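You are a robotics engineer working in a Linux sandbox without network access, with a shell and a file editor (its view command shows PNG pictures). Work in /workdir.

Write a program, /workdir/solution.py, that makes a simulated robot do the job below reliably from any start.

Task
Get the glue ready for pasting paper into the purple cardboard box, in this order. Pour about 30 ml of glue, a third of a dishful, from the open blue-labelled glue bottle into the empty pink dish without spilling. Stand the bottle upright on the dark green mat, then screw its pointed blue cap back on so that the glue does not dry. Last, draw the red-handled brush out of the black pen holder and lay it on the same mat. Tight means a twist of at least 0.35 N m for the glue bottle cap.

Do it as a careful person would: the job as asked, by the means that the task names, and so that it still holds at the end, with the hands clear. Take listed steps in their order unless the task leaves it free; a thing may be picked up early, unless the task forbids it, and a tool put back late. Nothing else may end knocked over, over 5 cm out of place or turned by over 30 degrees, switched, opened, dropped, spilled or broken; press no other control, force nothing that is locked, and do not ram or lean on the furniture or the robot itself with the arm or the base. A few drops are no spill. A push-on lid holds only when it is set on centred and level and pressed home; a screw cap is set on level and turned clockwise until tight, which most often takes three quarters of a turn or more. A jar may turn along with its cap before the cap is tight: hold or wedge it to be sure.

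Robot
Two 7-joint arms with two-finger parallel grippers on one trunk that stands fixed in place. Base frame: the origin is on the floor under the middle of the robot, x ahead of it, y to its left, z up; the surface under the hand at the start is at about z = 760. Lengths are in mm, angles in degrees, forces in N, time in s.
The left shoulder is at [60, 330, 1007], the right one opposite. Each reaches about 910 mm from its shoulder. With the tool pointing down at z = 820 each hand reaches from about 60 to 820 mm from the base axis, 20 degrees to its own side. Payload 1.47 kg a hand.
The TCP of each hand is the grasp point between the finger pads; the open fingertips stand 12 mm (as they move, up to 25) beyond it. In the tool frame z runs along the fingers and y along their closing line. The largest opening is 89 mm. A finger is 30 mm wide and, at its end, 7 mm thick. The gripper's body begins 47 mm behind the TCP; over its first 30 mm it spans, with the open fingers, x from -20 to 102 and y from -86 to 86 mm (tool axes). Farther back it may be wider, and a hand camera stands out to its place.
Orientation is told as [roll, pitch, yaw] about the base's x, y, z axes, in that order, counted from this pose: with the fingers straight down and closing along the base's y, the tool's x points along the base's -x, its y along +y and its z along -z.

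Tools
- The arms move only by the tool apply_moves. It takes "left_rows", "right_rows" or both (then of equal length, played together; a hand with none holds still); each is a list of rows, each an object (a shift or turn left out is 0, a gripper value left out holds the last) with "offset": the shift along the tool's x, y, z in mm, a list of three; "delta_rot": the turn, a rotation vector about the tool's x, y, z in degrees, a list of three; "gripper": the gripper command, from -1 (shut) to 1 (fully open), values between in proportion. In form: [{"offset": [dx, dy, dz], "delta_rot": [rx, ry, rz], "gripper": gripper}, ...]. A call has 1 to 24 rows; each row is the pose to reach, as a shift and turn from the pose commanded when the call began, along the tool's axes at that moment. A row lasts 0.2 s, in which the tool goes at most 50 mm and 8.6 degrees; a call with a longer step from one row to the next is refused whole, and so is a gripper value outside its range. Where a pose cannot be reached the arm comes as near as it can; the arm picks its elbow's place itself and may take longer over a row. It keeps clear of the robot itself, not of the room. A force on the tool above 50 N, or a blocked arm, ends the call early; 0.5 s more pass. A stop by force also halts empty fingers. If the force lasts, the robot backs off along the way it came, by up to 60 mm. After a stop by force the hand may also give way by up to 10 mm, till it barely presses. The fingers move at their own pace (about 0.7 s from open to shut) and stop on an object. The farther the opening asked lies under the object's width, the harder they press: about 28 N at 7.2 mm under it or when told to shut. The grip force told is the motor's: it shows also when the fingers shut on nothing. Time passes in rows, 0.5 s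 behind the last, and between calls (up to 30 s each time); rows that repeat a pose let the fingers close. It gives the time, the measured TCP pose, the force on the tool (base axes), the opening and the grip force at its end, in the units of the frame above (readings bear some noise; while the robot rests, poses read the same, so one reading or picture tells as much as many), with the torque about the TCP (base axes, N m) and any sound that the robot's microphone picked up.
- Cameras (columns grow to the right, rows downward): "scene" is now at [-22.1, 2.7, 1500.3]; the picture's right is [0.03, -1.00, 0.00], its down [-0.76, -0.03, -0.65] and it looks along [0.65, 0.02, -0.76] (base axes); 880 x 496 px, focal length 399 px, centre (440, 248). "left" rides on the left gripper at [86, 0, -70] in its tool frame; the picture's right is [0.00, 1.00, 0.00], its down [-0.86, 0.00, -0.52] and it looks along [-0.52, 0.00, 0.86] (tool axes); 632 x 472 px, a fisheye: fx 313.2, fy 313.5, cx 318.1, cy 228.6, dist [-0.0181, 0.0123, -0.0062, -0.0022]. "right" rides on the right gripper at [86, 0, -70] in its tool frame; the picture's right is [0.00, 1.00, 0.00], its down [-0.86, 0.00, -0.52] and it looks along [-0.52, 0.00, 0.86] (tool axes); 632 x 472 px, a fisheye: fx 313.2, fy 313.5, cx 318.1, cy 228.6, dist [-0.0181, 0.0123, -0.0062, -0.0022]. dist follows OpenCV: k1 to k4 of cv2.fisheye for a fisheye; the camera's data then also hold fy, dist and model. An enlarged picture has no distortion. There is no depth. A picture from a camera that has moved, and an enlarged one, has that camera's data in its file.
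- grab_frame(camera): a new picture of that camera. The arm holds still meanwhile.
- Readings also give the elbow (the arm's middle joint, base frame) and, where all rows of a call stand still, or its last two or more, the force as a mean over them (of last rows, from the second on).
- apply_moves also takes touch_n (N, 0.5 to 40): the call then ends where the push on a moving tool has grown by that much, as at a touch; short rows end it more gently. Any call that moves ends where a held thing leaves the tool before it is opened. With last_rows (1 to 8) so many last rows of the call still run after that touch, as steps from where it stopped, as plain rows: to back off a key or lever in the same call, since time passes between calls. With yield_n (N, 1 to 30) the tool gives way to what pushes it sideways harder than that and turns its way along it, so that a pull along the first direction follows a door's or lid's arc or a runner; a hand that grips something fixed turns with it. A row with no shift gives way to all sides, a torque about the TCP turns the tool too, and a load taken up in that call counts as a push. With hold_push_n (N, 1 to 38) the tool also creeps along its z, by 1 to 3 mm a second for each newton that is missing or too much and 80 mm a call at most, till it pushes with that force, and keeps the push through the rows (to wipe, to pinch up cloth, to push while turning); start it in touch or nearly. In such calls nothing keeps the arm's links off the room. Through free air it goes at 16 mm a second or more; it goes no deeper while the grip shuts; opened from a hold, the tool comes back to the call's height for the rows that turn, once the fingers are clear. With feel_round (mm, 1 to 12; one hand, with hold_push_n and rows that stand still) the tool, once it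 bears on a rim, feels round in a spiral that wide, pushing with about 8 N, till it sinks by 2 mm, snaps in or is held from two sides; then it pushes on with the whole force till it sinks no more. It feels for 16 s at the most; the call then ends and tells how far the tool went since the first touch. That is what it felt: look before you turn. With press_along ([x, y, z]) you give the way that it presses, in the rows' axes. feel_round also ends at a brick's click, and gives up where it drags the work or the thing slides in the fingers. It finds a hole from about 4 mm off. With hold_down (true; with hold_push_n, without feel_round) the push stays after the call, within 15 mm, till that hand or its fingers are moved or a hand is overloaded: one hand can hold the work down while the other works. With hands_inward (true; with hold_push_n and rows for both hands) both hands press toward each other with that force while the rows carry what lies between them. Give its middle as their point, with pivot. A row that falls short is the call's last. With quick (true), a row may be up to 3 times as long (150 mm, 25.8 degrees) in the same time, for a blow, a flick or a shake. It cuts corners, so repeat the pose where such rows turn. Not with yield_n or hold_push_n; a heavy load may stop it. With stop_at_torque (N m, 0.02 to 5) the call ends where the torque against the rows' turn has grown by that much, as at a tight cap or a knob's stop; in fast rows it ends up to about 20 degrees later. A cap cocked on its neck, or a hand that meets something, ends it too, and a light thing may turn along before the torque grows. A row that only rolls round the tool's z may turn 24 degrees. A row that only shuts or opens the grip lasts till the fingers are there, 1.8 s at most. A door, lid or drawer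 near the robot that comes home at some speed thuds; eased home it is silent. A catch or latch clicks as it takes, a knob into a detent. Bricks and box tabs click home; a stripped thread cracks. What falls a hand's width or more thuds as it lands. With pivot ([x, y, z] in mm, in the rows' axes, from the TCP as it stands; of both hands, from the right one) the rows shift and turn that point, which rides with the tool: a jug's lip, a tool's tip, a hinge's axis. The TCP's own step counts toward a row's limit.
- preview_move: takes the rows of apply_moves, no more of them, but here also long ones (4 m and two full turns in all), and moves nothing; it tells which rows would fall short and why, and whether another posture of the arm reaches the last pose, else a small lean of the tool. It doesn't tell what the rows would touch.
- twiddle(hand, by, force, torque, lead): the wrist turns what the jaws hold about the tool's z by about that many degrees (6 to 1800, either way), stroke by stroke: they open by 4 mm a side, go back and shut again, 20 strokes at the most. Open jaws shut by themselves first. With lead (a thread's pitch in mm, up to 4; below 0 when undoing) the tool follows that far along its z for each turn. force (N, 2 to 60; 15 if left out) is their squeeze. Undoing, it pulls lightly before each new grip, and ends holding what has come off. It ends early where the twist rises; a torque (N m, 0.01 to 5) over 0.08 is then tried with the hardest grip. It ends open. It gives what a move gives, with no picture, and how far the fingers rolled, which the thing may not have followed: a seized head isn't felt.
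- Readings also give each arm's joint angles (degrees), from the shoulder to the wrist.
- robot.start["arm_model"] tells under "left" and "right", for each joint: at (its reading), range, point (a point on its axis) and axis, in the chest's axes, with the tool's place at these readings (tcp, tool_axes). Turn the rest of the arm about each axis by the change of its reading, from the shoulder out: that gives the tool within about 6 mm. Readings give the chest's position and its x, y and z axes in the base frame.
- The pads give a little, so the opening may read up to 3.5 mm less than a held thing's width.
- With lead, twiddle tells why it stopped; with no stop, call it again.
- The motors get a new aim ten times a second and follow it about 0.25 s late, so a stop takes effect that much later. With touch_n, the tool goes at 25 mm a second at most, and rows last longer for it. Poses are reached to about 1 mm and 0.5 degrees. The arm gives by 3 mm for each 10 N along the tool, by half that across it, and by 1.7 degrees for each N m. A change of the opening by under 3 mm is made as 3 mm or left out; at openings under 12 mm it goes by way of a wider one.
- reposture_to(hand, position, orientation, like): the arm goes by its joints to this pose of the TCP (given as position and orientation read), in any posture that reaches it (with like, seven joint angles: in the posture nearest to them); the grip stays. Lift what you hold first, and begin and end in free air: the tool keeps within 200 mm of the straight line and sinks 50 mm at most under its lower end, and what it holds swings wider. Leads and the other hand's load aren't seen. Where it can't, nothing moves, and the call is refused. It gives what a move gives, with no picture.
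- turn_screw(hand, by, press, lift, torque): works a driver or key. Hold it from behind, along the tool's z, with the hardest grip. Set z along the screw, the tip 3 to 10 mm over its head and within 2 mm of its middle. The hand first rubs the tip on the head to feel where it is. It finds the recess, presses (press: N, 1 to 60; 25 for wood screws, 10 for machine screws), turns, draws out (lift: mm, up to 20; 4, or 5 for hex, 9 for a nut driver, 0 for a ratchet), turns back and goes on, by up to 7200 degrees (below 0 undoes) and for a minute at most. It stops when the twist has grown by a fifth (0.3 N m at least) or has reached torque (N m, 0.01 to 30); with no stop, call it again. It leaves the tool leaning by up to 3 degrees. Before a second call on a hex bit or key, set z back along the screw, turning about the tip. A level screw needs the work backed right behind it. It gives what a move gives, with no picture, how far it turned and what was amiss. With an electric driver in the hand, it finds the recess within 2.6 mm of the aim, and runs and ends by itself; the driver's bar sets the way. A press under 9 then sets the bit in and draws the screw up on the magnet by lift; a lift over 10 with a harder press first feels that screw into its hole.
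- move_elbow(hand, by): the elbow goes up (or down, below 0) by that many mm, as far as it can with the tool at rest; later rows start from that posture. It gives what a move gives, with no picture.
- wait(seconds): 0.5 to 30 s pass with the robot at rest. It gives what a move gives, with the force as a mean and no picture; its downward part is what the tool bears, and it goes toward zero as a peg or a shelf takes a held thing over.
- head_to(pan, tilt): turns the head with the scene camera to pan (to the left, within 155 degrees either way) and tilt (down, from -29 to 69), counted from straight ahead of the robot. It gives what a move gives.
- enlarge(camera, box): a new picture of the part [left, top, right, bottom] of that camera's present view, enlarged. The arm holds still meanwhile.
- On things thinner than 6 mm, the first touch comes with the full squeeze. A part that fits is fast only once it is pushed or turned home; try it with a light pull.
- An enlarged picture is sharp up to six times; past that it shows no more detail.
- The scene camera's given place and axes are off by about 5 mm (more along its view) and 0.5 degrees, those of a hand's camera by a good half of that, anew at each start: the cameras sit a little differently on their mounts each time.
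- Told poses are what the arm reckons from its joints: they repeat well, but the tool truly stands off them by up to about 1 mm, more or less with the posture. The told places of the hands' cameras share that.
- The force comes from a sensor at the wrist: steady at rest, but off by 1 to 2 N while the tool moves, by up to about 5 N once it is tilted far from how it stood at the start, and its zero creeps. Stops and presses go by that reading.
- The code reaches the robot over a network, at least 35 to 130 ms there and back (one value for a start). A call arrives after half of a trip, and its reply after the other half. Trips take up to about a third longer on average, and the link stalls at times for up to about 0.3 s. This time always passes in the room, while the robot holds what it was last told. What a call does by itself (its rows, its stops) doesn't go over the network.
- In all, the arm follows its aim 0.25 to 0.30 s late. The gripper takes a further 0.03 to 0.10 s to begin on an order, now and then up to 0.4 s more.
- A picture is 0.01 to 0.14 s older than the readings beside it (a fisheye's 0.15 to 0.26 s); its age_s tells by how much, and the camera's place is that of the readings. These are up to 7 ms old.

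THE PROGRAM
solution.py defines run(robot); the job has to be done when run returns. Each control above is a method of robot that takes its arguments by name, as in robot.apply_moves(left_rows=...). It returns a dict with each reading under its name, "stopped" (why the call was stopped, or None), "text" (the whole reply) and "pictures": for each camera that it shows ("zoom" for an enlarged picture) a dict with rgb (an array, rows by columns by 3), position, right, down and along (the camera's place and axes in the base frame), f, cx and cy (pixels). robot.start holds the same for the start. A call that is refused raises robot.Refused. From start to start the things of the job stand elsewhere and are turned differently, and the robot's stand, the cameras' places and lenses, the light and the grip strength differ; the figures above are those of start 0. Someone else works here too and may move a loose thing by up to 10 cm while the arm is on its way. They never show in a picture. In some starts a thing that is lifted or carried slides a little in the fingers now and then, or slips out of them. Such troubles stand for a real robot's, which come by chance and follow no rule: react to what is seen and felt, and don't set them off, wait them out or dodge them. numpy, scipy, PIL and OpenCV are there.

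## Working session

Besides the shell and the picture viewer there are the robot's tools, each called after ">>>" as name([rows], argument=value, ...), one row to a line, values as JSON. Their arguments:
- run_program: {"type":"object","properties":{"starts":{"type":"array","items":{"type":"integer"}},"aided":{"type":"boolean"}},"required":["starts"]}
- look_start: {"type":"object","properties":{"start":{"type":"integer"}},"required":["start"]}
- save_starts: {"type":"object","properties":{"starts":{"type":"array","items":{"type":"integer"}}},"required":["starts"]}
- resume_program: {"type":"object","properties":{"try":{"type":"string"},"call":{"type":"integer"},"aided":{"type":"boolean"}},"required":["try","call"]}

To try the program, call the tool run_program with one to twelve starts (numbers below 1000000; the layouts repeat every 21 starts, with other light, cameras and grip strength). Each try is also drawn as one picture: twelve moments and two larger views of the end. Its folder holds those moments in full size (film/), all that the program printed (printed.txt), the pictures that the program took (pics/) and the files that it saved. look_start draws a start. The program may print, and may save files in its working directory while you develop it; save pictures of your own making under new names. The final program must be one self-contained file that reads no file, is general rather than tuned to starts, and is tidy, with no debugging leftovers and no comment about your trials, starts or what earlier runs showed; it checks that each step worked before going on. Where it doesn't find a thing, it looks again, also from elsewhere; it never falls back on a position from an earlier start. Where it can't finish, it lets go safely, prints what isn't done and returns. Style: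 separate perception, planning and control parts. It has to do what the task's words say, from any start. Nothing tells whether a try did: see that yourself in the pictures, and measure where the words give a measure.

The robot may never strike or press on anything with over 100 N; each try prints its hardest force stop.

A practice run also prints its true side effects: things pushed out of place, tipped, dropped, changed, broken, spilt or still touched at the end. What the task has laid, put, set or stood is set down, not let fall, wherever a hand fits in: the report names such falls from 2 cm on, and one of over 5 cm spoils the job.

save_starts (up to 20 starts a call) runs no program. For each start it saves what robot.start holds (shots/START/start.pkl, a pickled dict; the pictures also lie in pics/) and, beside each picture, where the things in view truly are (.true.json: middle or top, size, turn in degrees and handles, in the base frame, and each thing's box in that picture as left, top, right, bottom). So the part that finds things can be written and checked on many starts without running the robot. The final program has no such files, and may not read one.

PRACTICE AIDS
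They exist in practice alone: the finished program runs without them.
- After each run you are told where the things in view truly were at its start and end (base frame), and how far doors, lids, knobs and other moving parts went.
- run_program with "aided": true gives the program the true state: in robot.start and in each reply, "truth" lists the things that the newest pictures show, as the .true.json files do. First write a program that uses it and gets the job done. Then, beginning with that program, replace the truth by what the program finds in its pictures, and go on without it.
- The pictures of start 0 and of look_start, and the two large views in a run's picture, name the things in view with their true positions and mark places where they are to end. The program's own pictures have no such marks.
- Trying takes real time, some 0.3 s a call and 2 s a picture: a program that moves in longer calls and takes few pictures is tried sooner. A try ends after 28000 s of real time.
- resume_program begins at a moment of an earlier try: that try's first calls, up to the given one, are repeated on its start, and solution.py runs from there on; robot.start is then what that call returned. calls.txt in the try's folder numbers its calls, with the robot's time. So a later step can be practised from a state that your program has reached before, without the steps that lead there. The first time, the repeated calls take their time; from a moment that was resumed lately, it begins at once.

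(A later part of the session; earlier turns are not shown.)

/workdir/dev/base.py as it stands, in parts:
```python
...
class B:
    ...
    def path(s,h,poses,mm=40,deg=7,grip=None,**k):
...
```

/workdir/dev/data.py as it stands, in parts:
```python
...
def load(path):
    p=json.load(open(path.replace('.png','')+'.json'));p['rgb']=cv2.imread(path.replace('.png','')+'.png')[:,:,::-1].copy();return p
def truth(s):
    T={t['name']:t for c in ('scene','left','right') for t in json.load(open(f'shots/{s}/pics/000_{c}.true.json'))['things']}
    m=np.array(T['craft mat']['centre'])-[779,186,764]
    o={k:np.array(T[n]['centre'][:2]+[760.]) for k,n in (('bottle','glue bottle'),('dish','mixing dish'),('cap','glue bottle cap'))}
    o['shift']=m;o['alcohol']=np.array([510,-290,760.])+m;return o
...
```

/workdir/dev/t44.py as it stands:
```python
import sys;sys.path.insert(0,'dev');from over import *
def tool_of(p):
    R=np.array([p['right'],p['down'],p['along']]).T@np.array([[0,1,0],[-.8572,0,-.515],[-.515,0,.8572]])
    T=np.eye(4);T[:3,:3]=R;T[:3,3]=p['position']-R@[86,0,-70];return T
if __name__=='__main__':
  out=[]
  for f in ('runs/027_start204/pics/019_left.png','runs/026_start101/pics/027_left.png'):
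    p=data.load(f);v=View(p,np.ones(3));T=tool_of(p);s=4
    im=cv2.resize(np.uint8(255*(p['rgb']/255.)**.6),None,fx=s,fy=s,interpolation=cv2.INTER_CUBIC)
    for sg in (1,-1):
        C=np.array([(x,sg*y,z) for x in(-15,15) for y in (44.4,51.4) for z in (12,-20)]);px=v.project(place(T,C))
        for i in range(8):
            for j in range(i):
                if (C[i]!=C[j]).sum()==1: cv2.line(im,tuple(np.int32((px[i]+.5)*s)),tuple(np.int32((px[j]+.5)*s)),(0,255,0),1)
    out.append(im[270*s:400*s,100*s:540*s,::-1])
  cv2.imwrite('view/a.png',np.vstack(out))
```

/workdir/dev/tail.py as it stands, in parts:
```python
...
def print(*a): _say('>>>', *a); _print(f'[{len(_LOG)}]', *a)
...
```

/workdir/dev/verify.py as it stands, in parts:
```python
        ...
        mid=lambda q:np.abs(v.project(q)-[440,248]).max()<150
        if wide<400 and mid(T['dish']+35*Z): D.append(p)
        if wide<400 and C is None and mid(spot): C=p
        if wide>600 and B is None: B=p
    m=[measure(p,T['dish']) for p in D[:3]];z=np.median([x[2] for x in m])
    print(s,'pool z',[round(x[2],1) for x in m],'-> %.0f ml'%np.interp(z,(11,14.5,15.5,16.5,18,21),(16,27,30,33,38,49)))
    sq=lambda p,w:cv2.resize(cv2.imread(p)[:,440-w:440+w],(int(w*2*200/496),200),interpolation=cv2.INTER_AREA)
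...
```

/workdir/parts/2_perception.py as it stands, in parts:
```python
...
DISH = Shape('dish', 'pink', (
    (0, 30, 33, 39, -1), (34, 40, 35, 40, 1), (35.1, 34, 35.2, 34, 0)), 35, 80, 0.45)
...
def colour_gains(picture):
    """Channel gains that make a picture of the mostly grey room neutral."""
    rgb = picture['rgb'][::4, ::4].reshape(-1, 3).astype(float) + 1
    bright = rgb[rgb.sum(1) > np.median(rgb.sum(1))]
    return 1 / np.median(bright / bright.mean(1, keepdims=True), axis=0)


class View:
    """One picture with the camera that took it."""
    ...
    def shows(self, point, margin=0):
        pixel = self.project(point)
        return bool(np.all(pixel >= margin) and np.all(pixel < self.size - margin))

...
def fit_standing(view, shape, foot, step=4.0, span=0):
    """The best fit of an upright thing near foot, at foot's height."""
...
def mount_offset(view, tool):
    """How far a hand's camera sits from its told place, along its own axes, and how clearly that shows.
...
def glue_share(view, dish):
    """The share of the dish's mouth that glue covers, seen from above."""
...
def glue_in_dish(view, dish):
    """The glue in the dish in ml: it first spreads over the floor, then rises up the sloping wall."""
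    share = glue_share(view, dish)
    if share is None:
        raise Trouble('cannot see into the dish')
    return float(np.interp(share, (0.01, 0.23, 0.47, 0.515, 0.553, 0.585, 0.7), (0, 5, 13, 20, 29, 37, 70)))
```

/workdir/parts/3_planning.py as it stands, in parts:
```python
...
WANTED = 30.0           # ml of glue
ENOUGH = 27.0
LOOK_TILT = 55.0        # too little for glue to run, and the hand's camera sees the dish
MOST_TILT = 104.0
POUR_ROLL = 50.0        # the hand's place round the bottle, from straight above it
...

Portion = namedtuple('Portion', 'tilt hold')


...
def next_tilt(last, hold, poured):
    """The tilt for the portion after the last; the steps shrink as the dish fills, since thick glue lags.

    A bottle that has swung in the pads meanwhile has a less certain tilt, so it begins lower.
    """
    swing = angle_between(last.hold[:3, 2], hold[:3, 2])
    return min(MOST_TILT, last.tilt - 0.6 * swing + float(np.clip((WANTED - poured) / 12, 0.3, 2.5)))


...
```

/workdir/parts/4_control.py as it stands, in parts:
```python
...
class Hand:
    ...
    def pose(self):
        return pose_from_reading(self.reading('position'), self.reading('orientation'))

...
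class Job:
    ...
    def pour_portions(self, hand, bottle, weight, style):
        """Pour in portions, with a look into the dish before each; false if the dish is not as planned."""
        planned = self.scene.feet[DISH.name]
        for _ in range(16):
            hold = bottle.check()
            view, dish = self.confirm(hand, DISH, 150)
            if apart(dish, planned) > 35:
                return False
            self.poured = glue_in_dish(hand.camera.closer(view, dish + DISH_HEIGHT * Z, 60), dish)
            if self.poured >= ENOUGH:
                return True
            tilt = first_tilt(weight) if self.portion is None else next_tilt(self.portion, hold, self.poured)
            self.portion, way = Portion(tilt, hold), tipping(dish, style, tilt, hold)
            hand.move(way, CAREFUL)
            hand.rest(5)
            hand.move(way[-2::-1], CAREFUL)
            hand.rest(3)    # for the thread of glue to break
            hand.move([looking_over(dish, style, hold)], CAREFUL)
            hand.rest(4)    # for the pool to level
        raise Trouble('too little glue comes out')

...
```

View /workdir/view/a.png

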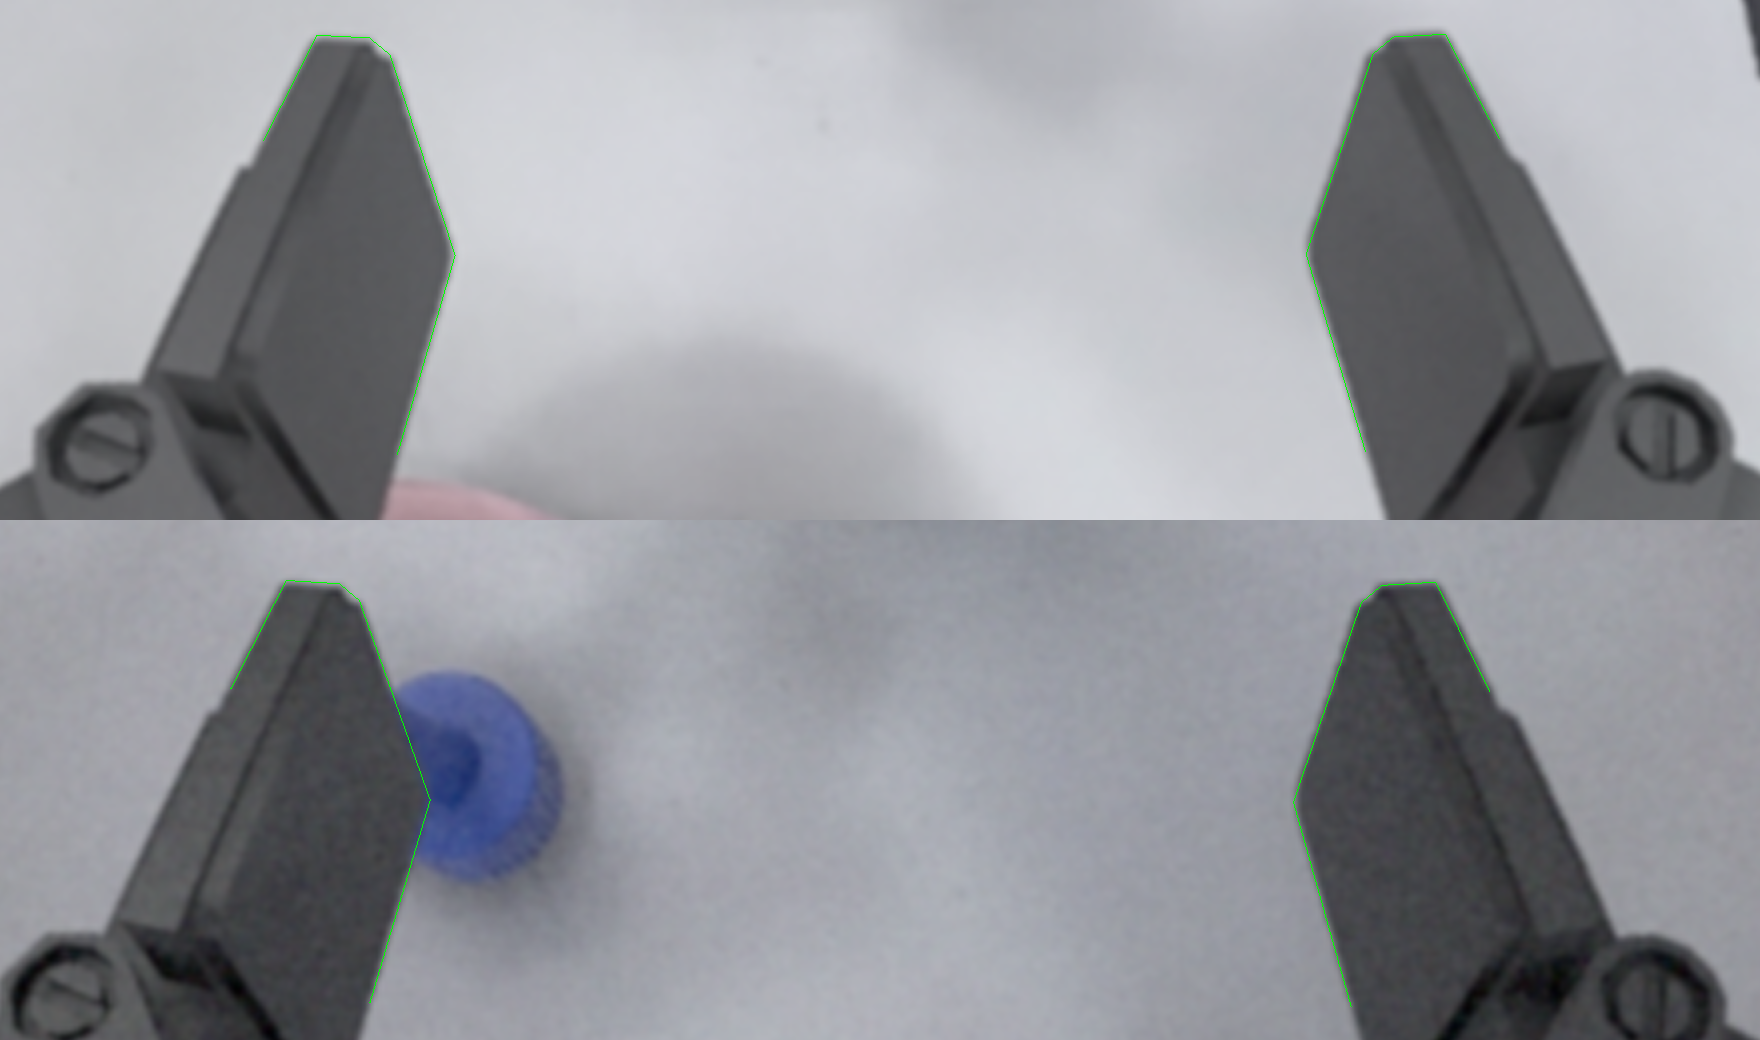

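```bash
cd /workdir; sed -i 's/if wide<400 and mid(T/if wide<700 and mid(T/; s/if wide<400 and C is None/if wide<700 and C is None/; s/if wide>600 and B is None/if wide>900 and B is None/' dev/verify.py; python3 dev/verify.py 029 && cp view/a.png view/end029.png
```

```text
212 pool z [np.float64(15.6), np.float64(15.6), np.float64(15.4)] -> 30 ml[ WARN:0@0.713] global loadsave.cpp:275 findDecoder imread_(''): can't open/read file: check file path/integrity
Traceback (most recent call last):
  File "/workdir/dev/verify.py", line 18, in <module>
    t=np.hstack([sq(D[0],200),sq(C,150),sq(B,420)]);cv2.putText(t,str(s),(2,16),0,.6,(0,255,255),2);tiles.append(t)
                                        ~~^^^^^^^
  File "/workdir/dev/verify.py", line 17, in <lambda>
    sq=lambda p,w:cv2.resize(cv2.imread(p)[:,440-w:440+w],(int(w*2*200/496),200),interpolation=cv2.INTER_AREA)
                             ~~~~~~~~~~~~~^^^^^^^^^^^^^^^
TypeError: 'NoneType' object is not subscriptable
```

```bash
cd /workdir; python3 - <<'E'
s=open('dev/verify.py').read()
s=s.replace("if wide>900 and B is None: B=p","if B is None: B=p").replace("print(s,'pool z',[round(x[2],1) for x in m]","print(s,'pool z',[round(float(x[2]),1) for x in m]")
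open('dev/verify.py','w').write(s)
E
python3 dev/verify.py 029 && cp view/a.png view/end029.png
```

```text
212 pool z [15.6, 15.6, 15.4] -> 30 ml
213 pool z [15.5, 15.2, 15.3] -> 30 ml
214 pool z [15.0, 15.0, 14.9] -> 28 ml
215 pool z [15.9, 15.8, 15.9] -> 31 ml
216 pool z [15.3, 15.5, 15.3] -> 29 ml
217 pool z [15.6, 15.6, 15.5] -> 30 ml
218 pool z [15.3, 15.3, 15.4] -> 30 ml
219 pool z [15.5, 15.4, 15.5] -> 30 ml
220 pool z [16.6, 16.6, 16.3] -> 33 ml
221 pool z [14.5, 14.8, 14.7] -> 28 ml
222 pool z [17.6, 17.5, 17.7] -> 37 ml
223 pool z [15.4, 15.5, 15.5] -> 30 ml
```

View /workdir/view/end029.png

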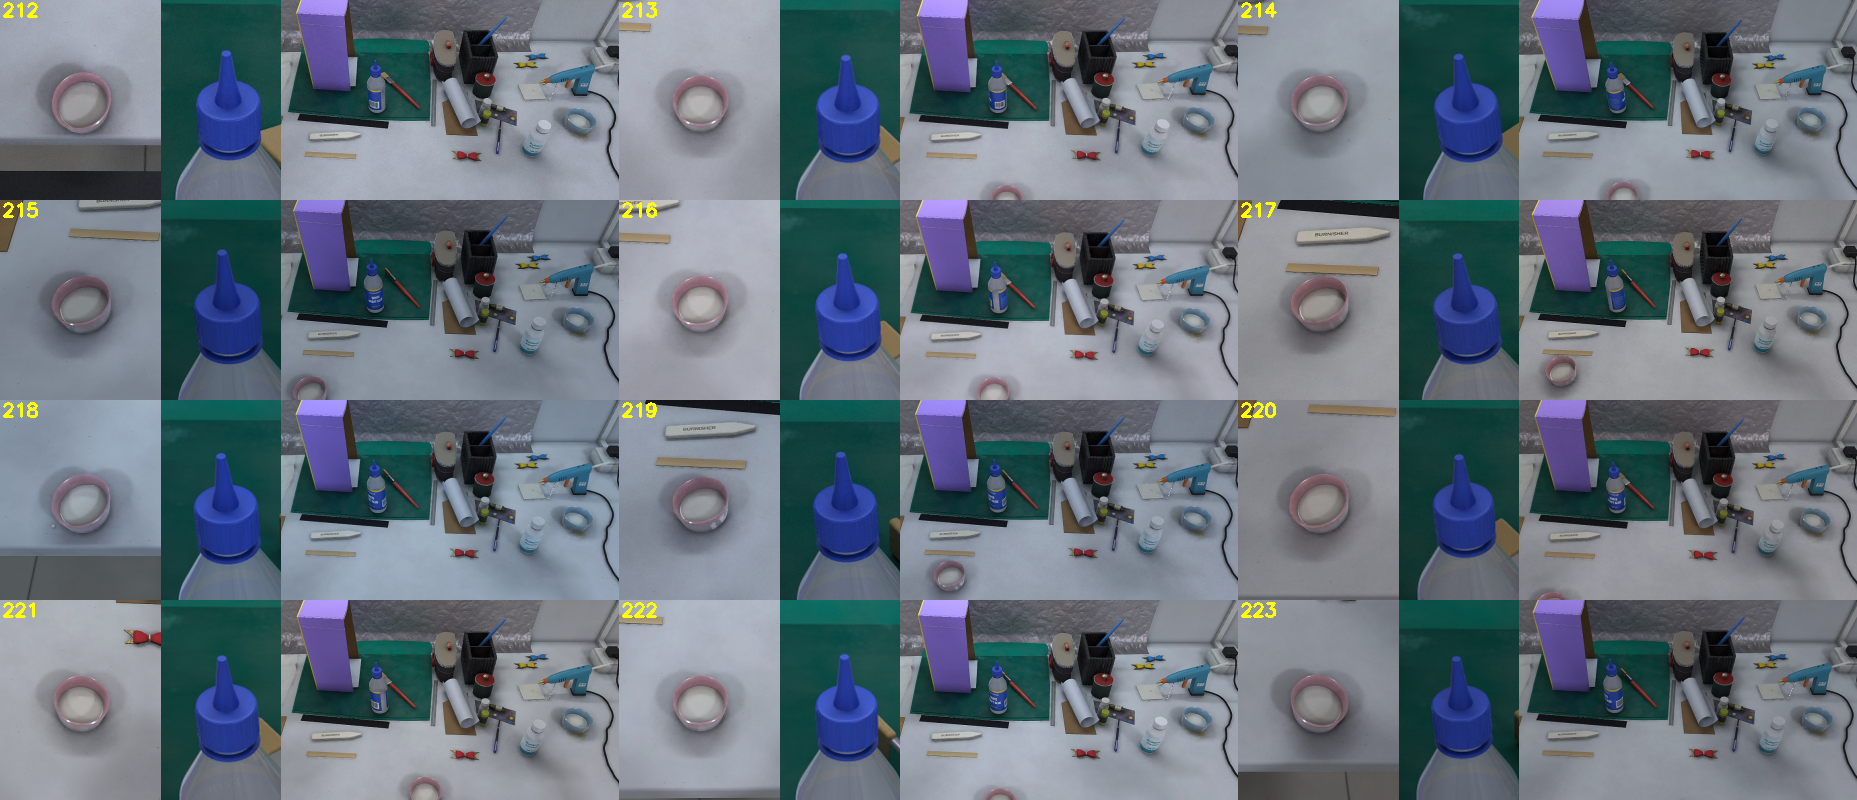

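```bash
cd /workdir; cat > dev/t48.py <<'E'
import sys,glob,json;sys.path.insert(0,'dev');from over import *
from t44 import tool_of
rows=[]
for r in sys.argv[1:]:
    d='runs/'+r;s=int(d.split('start')[1]);T=data.truth(s%21)
    P=sorted((p for p in glob.glob(d+'/pics/*png') if '/000' not in p),key=lambda p:int(p.split('/')[-1].split('_')[0]))
    o=r;row=[];offs={}
    for i,p in enumerate(P[:-1]):
        h=p.split('_')[-1][:-4]
        if h in('left','right') and 'zoom' in P[i+1]:
            j=json.load(open(p[:-4]+'.json'))
            if np.linalg.norm(j['position']-T['dish'])>260: continue
            q=data.load(d+f'/pics/000_{h}.png');g=colour_gains(q)
            if h not in offs: offs[h]=mount_offset(View(q,g),tool_of(q))[0]
            v=View(data.load(p),g,offs[h]);c=View(data.load(P[i+1]),g);c.origin=v.origin
            if not c.shows(T['dish']+35*Z,200): continue
            f=fit_standing(v,DISH,T['dish']).pose[:3,3];o+=f' {glue_in_dish(c,f):.1f}({glue_share(c,f):.3f})';row.append(cv2.resize(cv2.imread(P[i+1]),(300,300)))
    print(o);rows.append(np.hstack((row+[row[0]*0]*6)[:6]))
cv2.imwrite('view/a.png',np.vstack(rows))
E
python3 dev/t48.py 029_start218 029_start222
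```

```text
029_start218Traceback (most recent call last):
  File "/workdir/dev/t48.py", line 18, in <module>
    print(o);rows.append(np.hstack((row+[row[0]*0]*6)[:6]))
                                         ~~~^^^
IndexError: list index out of range
```

View /workdir/view/a.png

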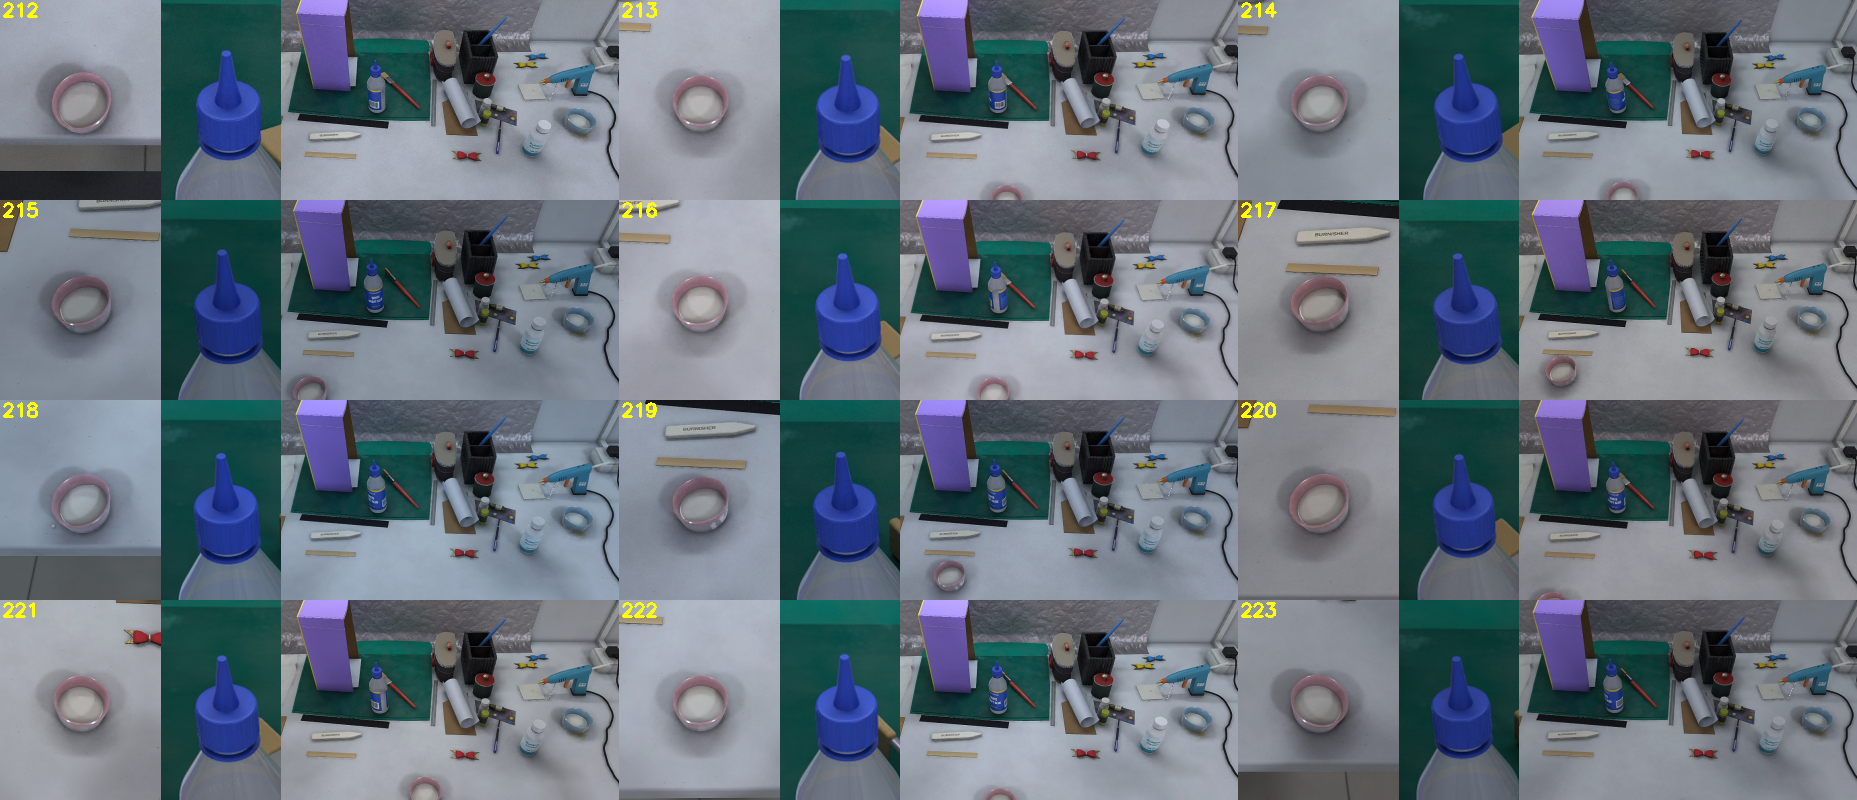

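```bash
cd /workdir; sed -i 's/35\*Z,200): continue/35*Z,60): continue/' dev/t48.py; python3 - <<'E'
import json,glob
for p in sorted(glob.glob('runs/029_start218/pics/0[3-7]*json'))[:14]:
    j=json.load(open(p));print(p[-15:],j['position'],j['f'],j['cx'],j['cy'])
E
python3 dev/t48.py 029_start218 029_start222 && cp view/a.png view/d.png
```

```text
s/031_left.json [385.4, -64.3, 941.1] 313.2 318.1 228.6
s/037_left.json [362.5, -155.4, 941.6] 313.2 318.1 228.6
s/042_left.json [361.8, -155.2, 999.3] 313.2 318.1 228.6
s/044_left.json [361.8, -155.2, 999.3] 313.2 318.1 228.6
s/049_left.json [321.3, 194.7, 969.8] 313.2 318.1 228.6
s/052_left.json [321.3, 194.7, 969.8] 313.2 318.1 228.6
s/053_zoom.json [321.3, 194.7, 969.8] 435.3 749.9 480.5
s/064_left.json [328.0, 193.2, 969.0] 313.2 318.1 228.6
s/066_left.json [328.0, 193.2, 969.0] 313.2 318.1 228.6
s/067_zoom.json [328.0, 193.2, 969.0] 470.2 742.8 480.5
s/079_left.json [328.1, 192.6, 967.8] 313.2 318.1 228.6
029_start218 0.0(0.000) 2.4(0.116) 10.7(0.401) 16.7(0.494) 29.2(0.554)
029_start222 0.0(0.000) 5.8(0.255) 20.7(0.518) 21.1(0.520) 36.5(0.583)
```

View /workdir/view/d.png

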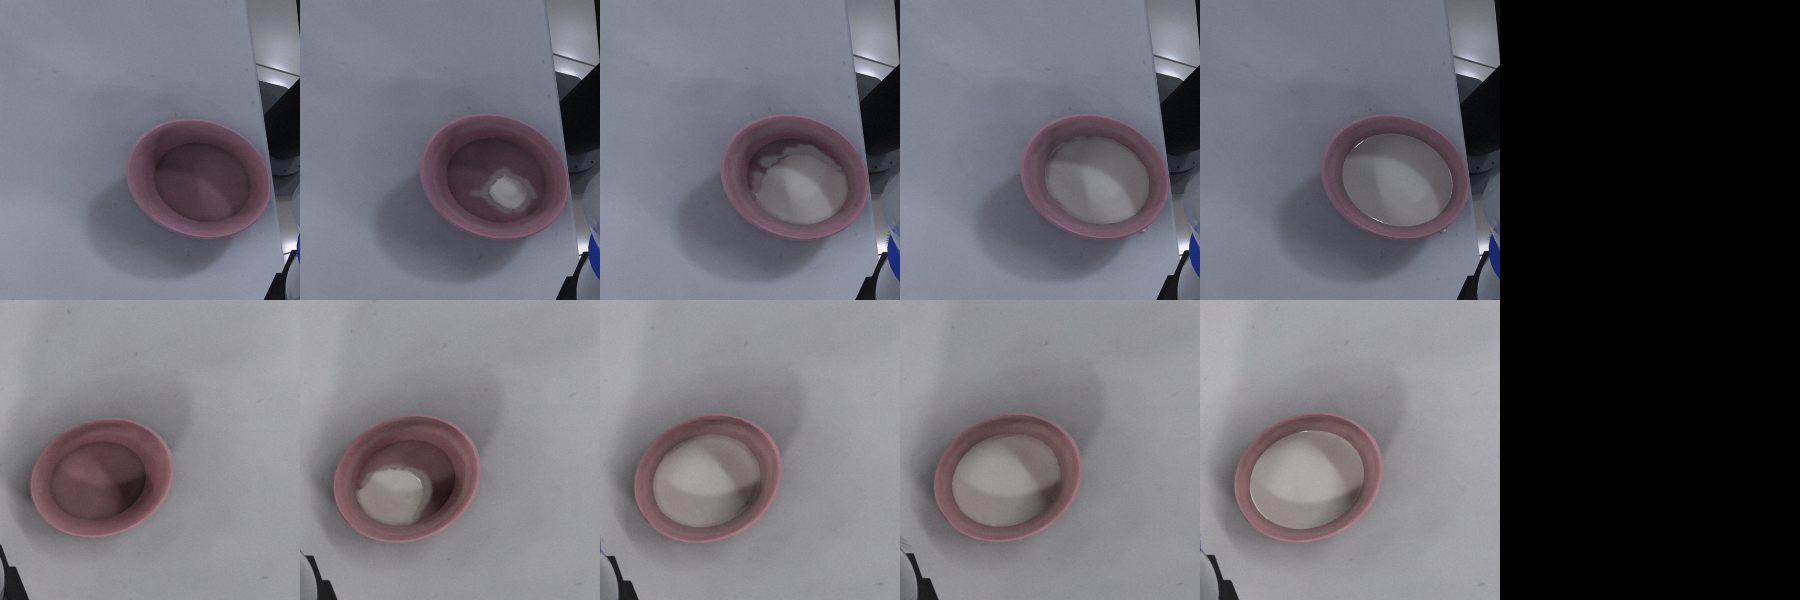

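```bash
cd /workdir; cp -r parts parts_v5; python3 - <<'E'
p='parts/3_planning.py';s=open(p).read()
s=s.replace("Portion = namedtuple('Portion', 'tilt hold')\n","Portion = namedtuple('Portion', 'tilt hold onto')    # onto so many ml\n")
s=s.replace('''    A bottle that has swung in the pads meanwhile has a less certain tilt, so it begins lower.
    """
''','''    Once the dish's floor is covered, a portion may heap up there without showing from above.
    A bottle that has swung in the pads meanwhile has a less certain tilt, so it begins lower.
    """
    if last.onto > FLOOR_COVERED:
        poured = max(poured, last.onto + 6)
''')
s=s.replace("ENOUGH = 27.0\n","ENOUGH = 27.0\nFLOOR_COVERED = 17.0\n")
open(p,'w').write(s)
p='parts/4_control.py';s=open(p).read()
s=s.replace("Portion(tilt, hold), tipping","Portion(tilt, hold, self.poured), tipping")
open(p,'w').write(s)
E
dev/mk.sh; awk 'length>120' solution.py; diff solution.py sol_v5.py; cp solution.py sol_v6.py
```

```text
1757 solution.py
540d539
< FLOOR_COVERED = 17.0
907c906
< Portion = namedtuple('Portion', 'tilt hold onto')    # onto so many ml
---
> Portion = namedtuple('Portion', 'tilt hold')
918d916
<     Once the dish's floor is covered, a portion may heap up there without showing from above.
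921,922d918
<     if last.onto > FLOOR_COVERED:
<         poured = max(poured, last.onto + 6)
1545c1541
<             self.portion, way = Portion(tilt, hold, self.poured), tipping(dish, style, tilt, hold)
---
>             self.portion, way = Portion(tilt, hold), tipping(dish, style, tilt, hold)
```

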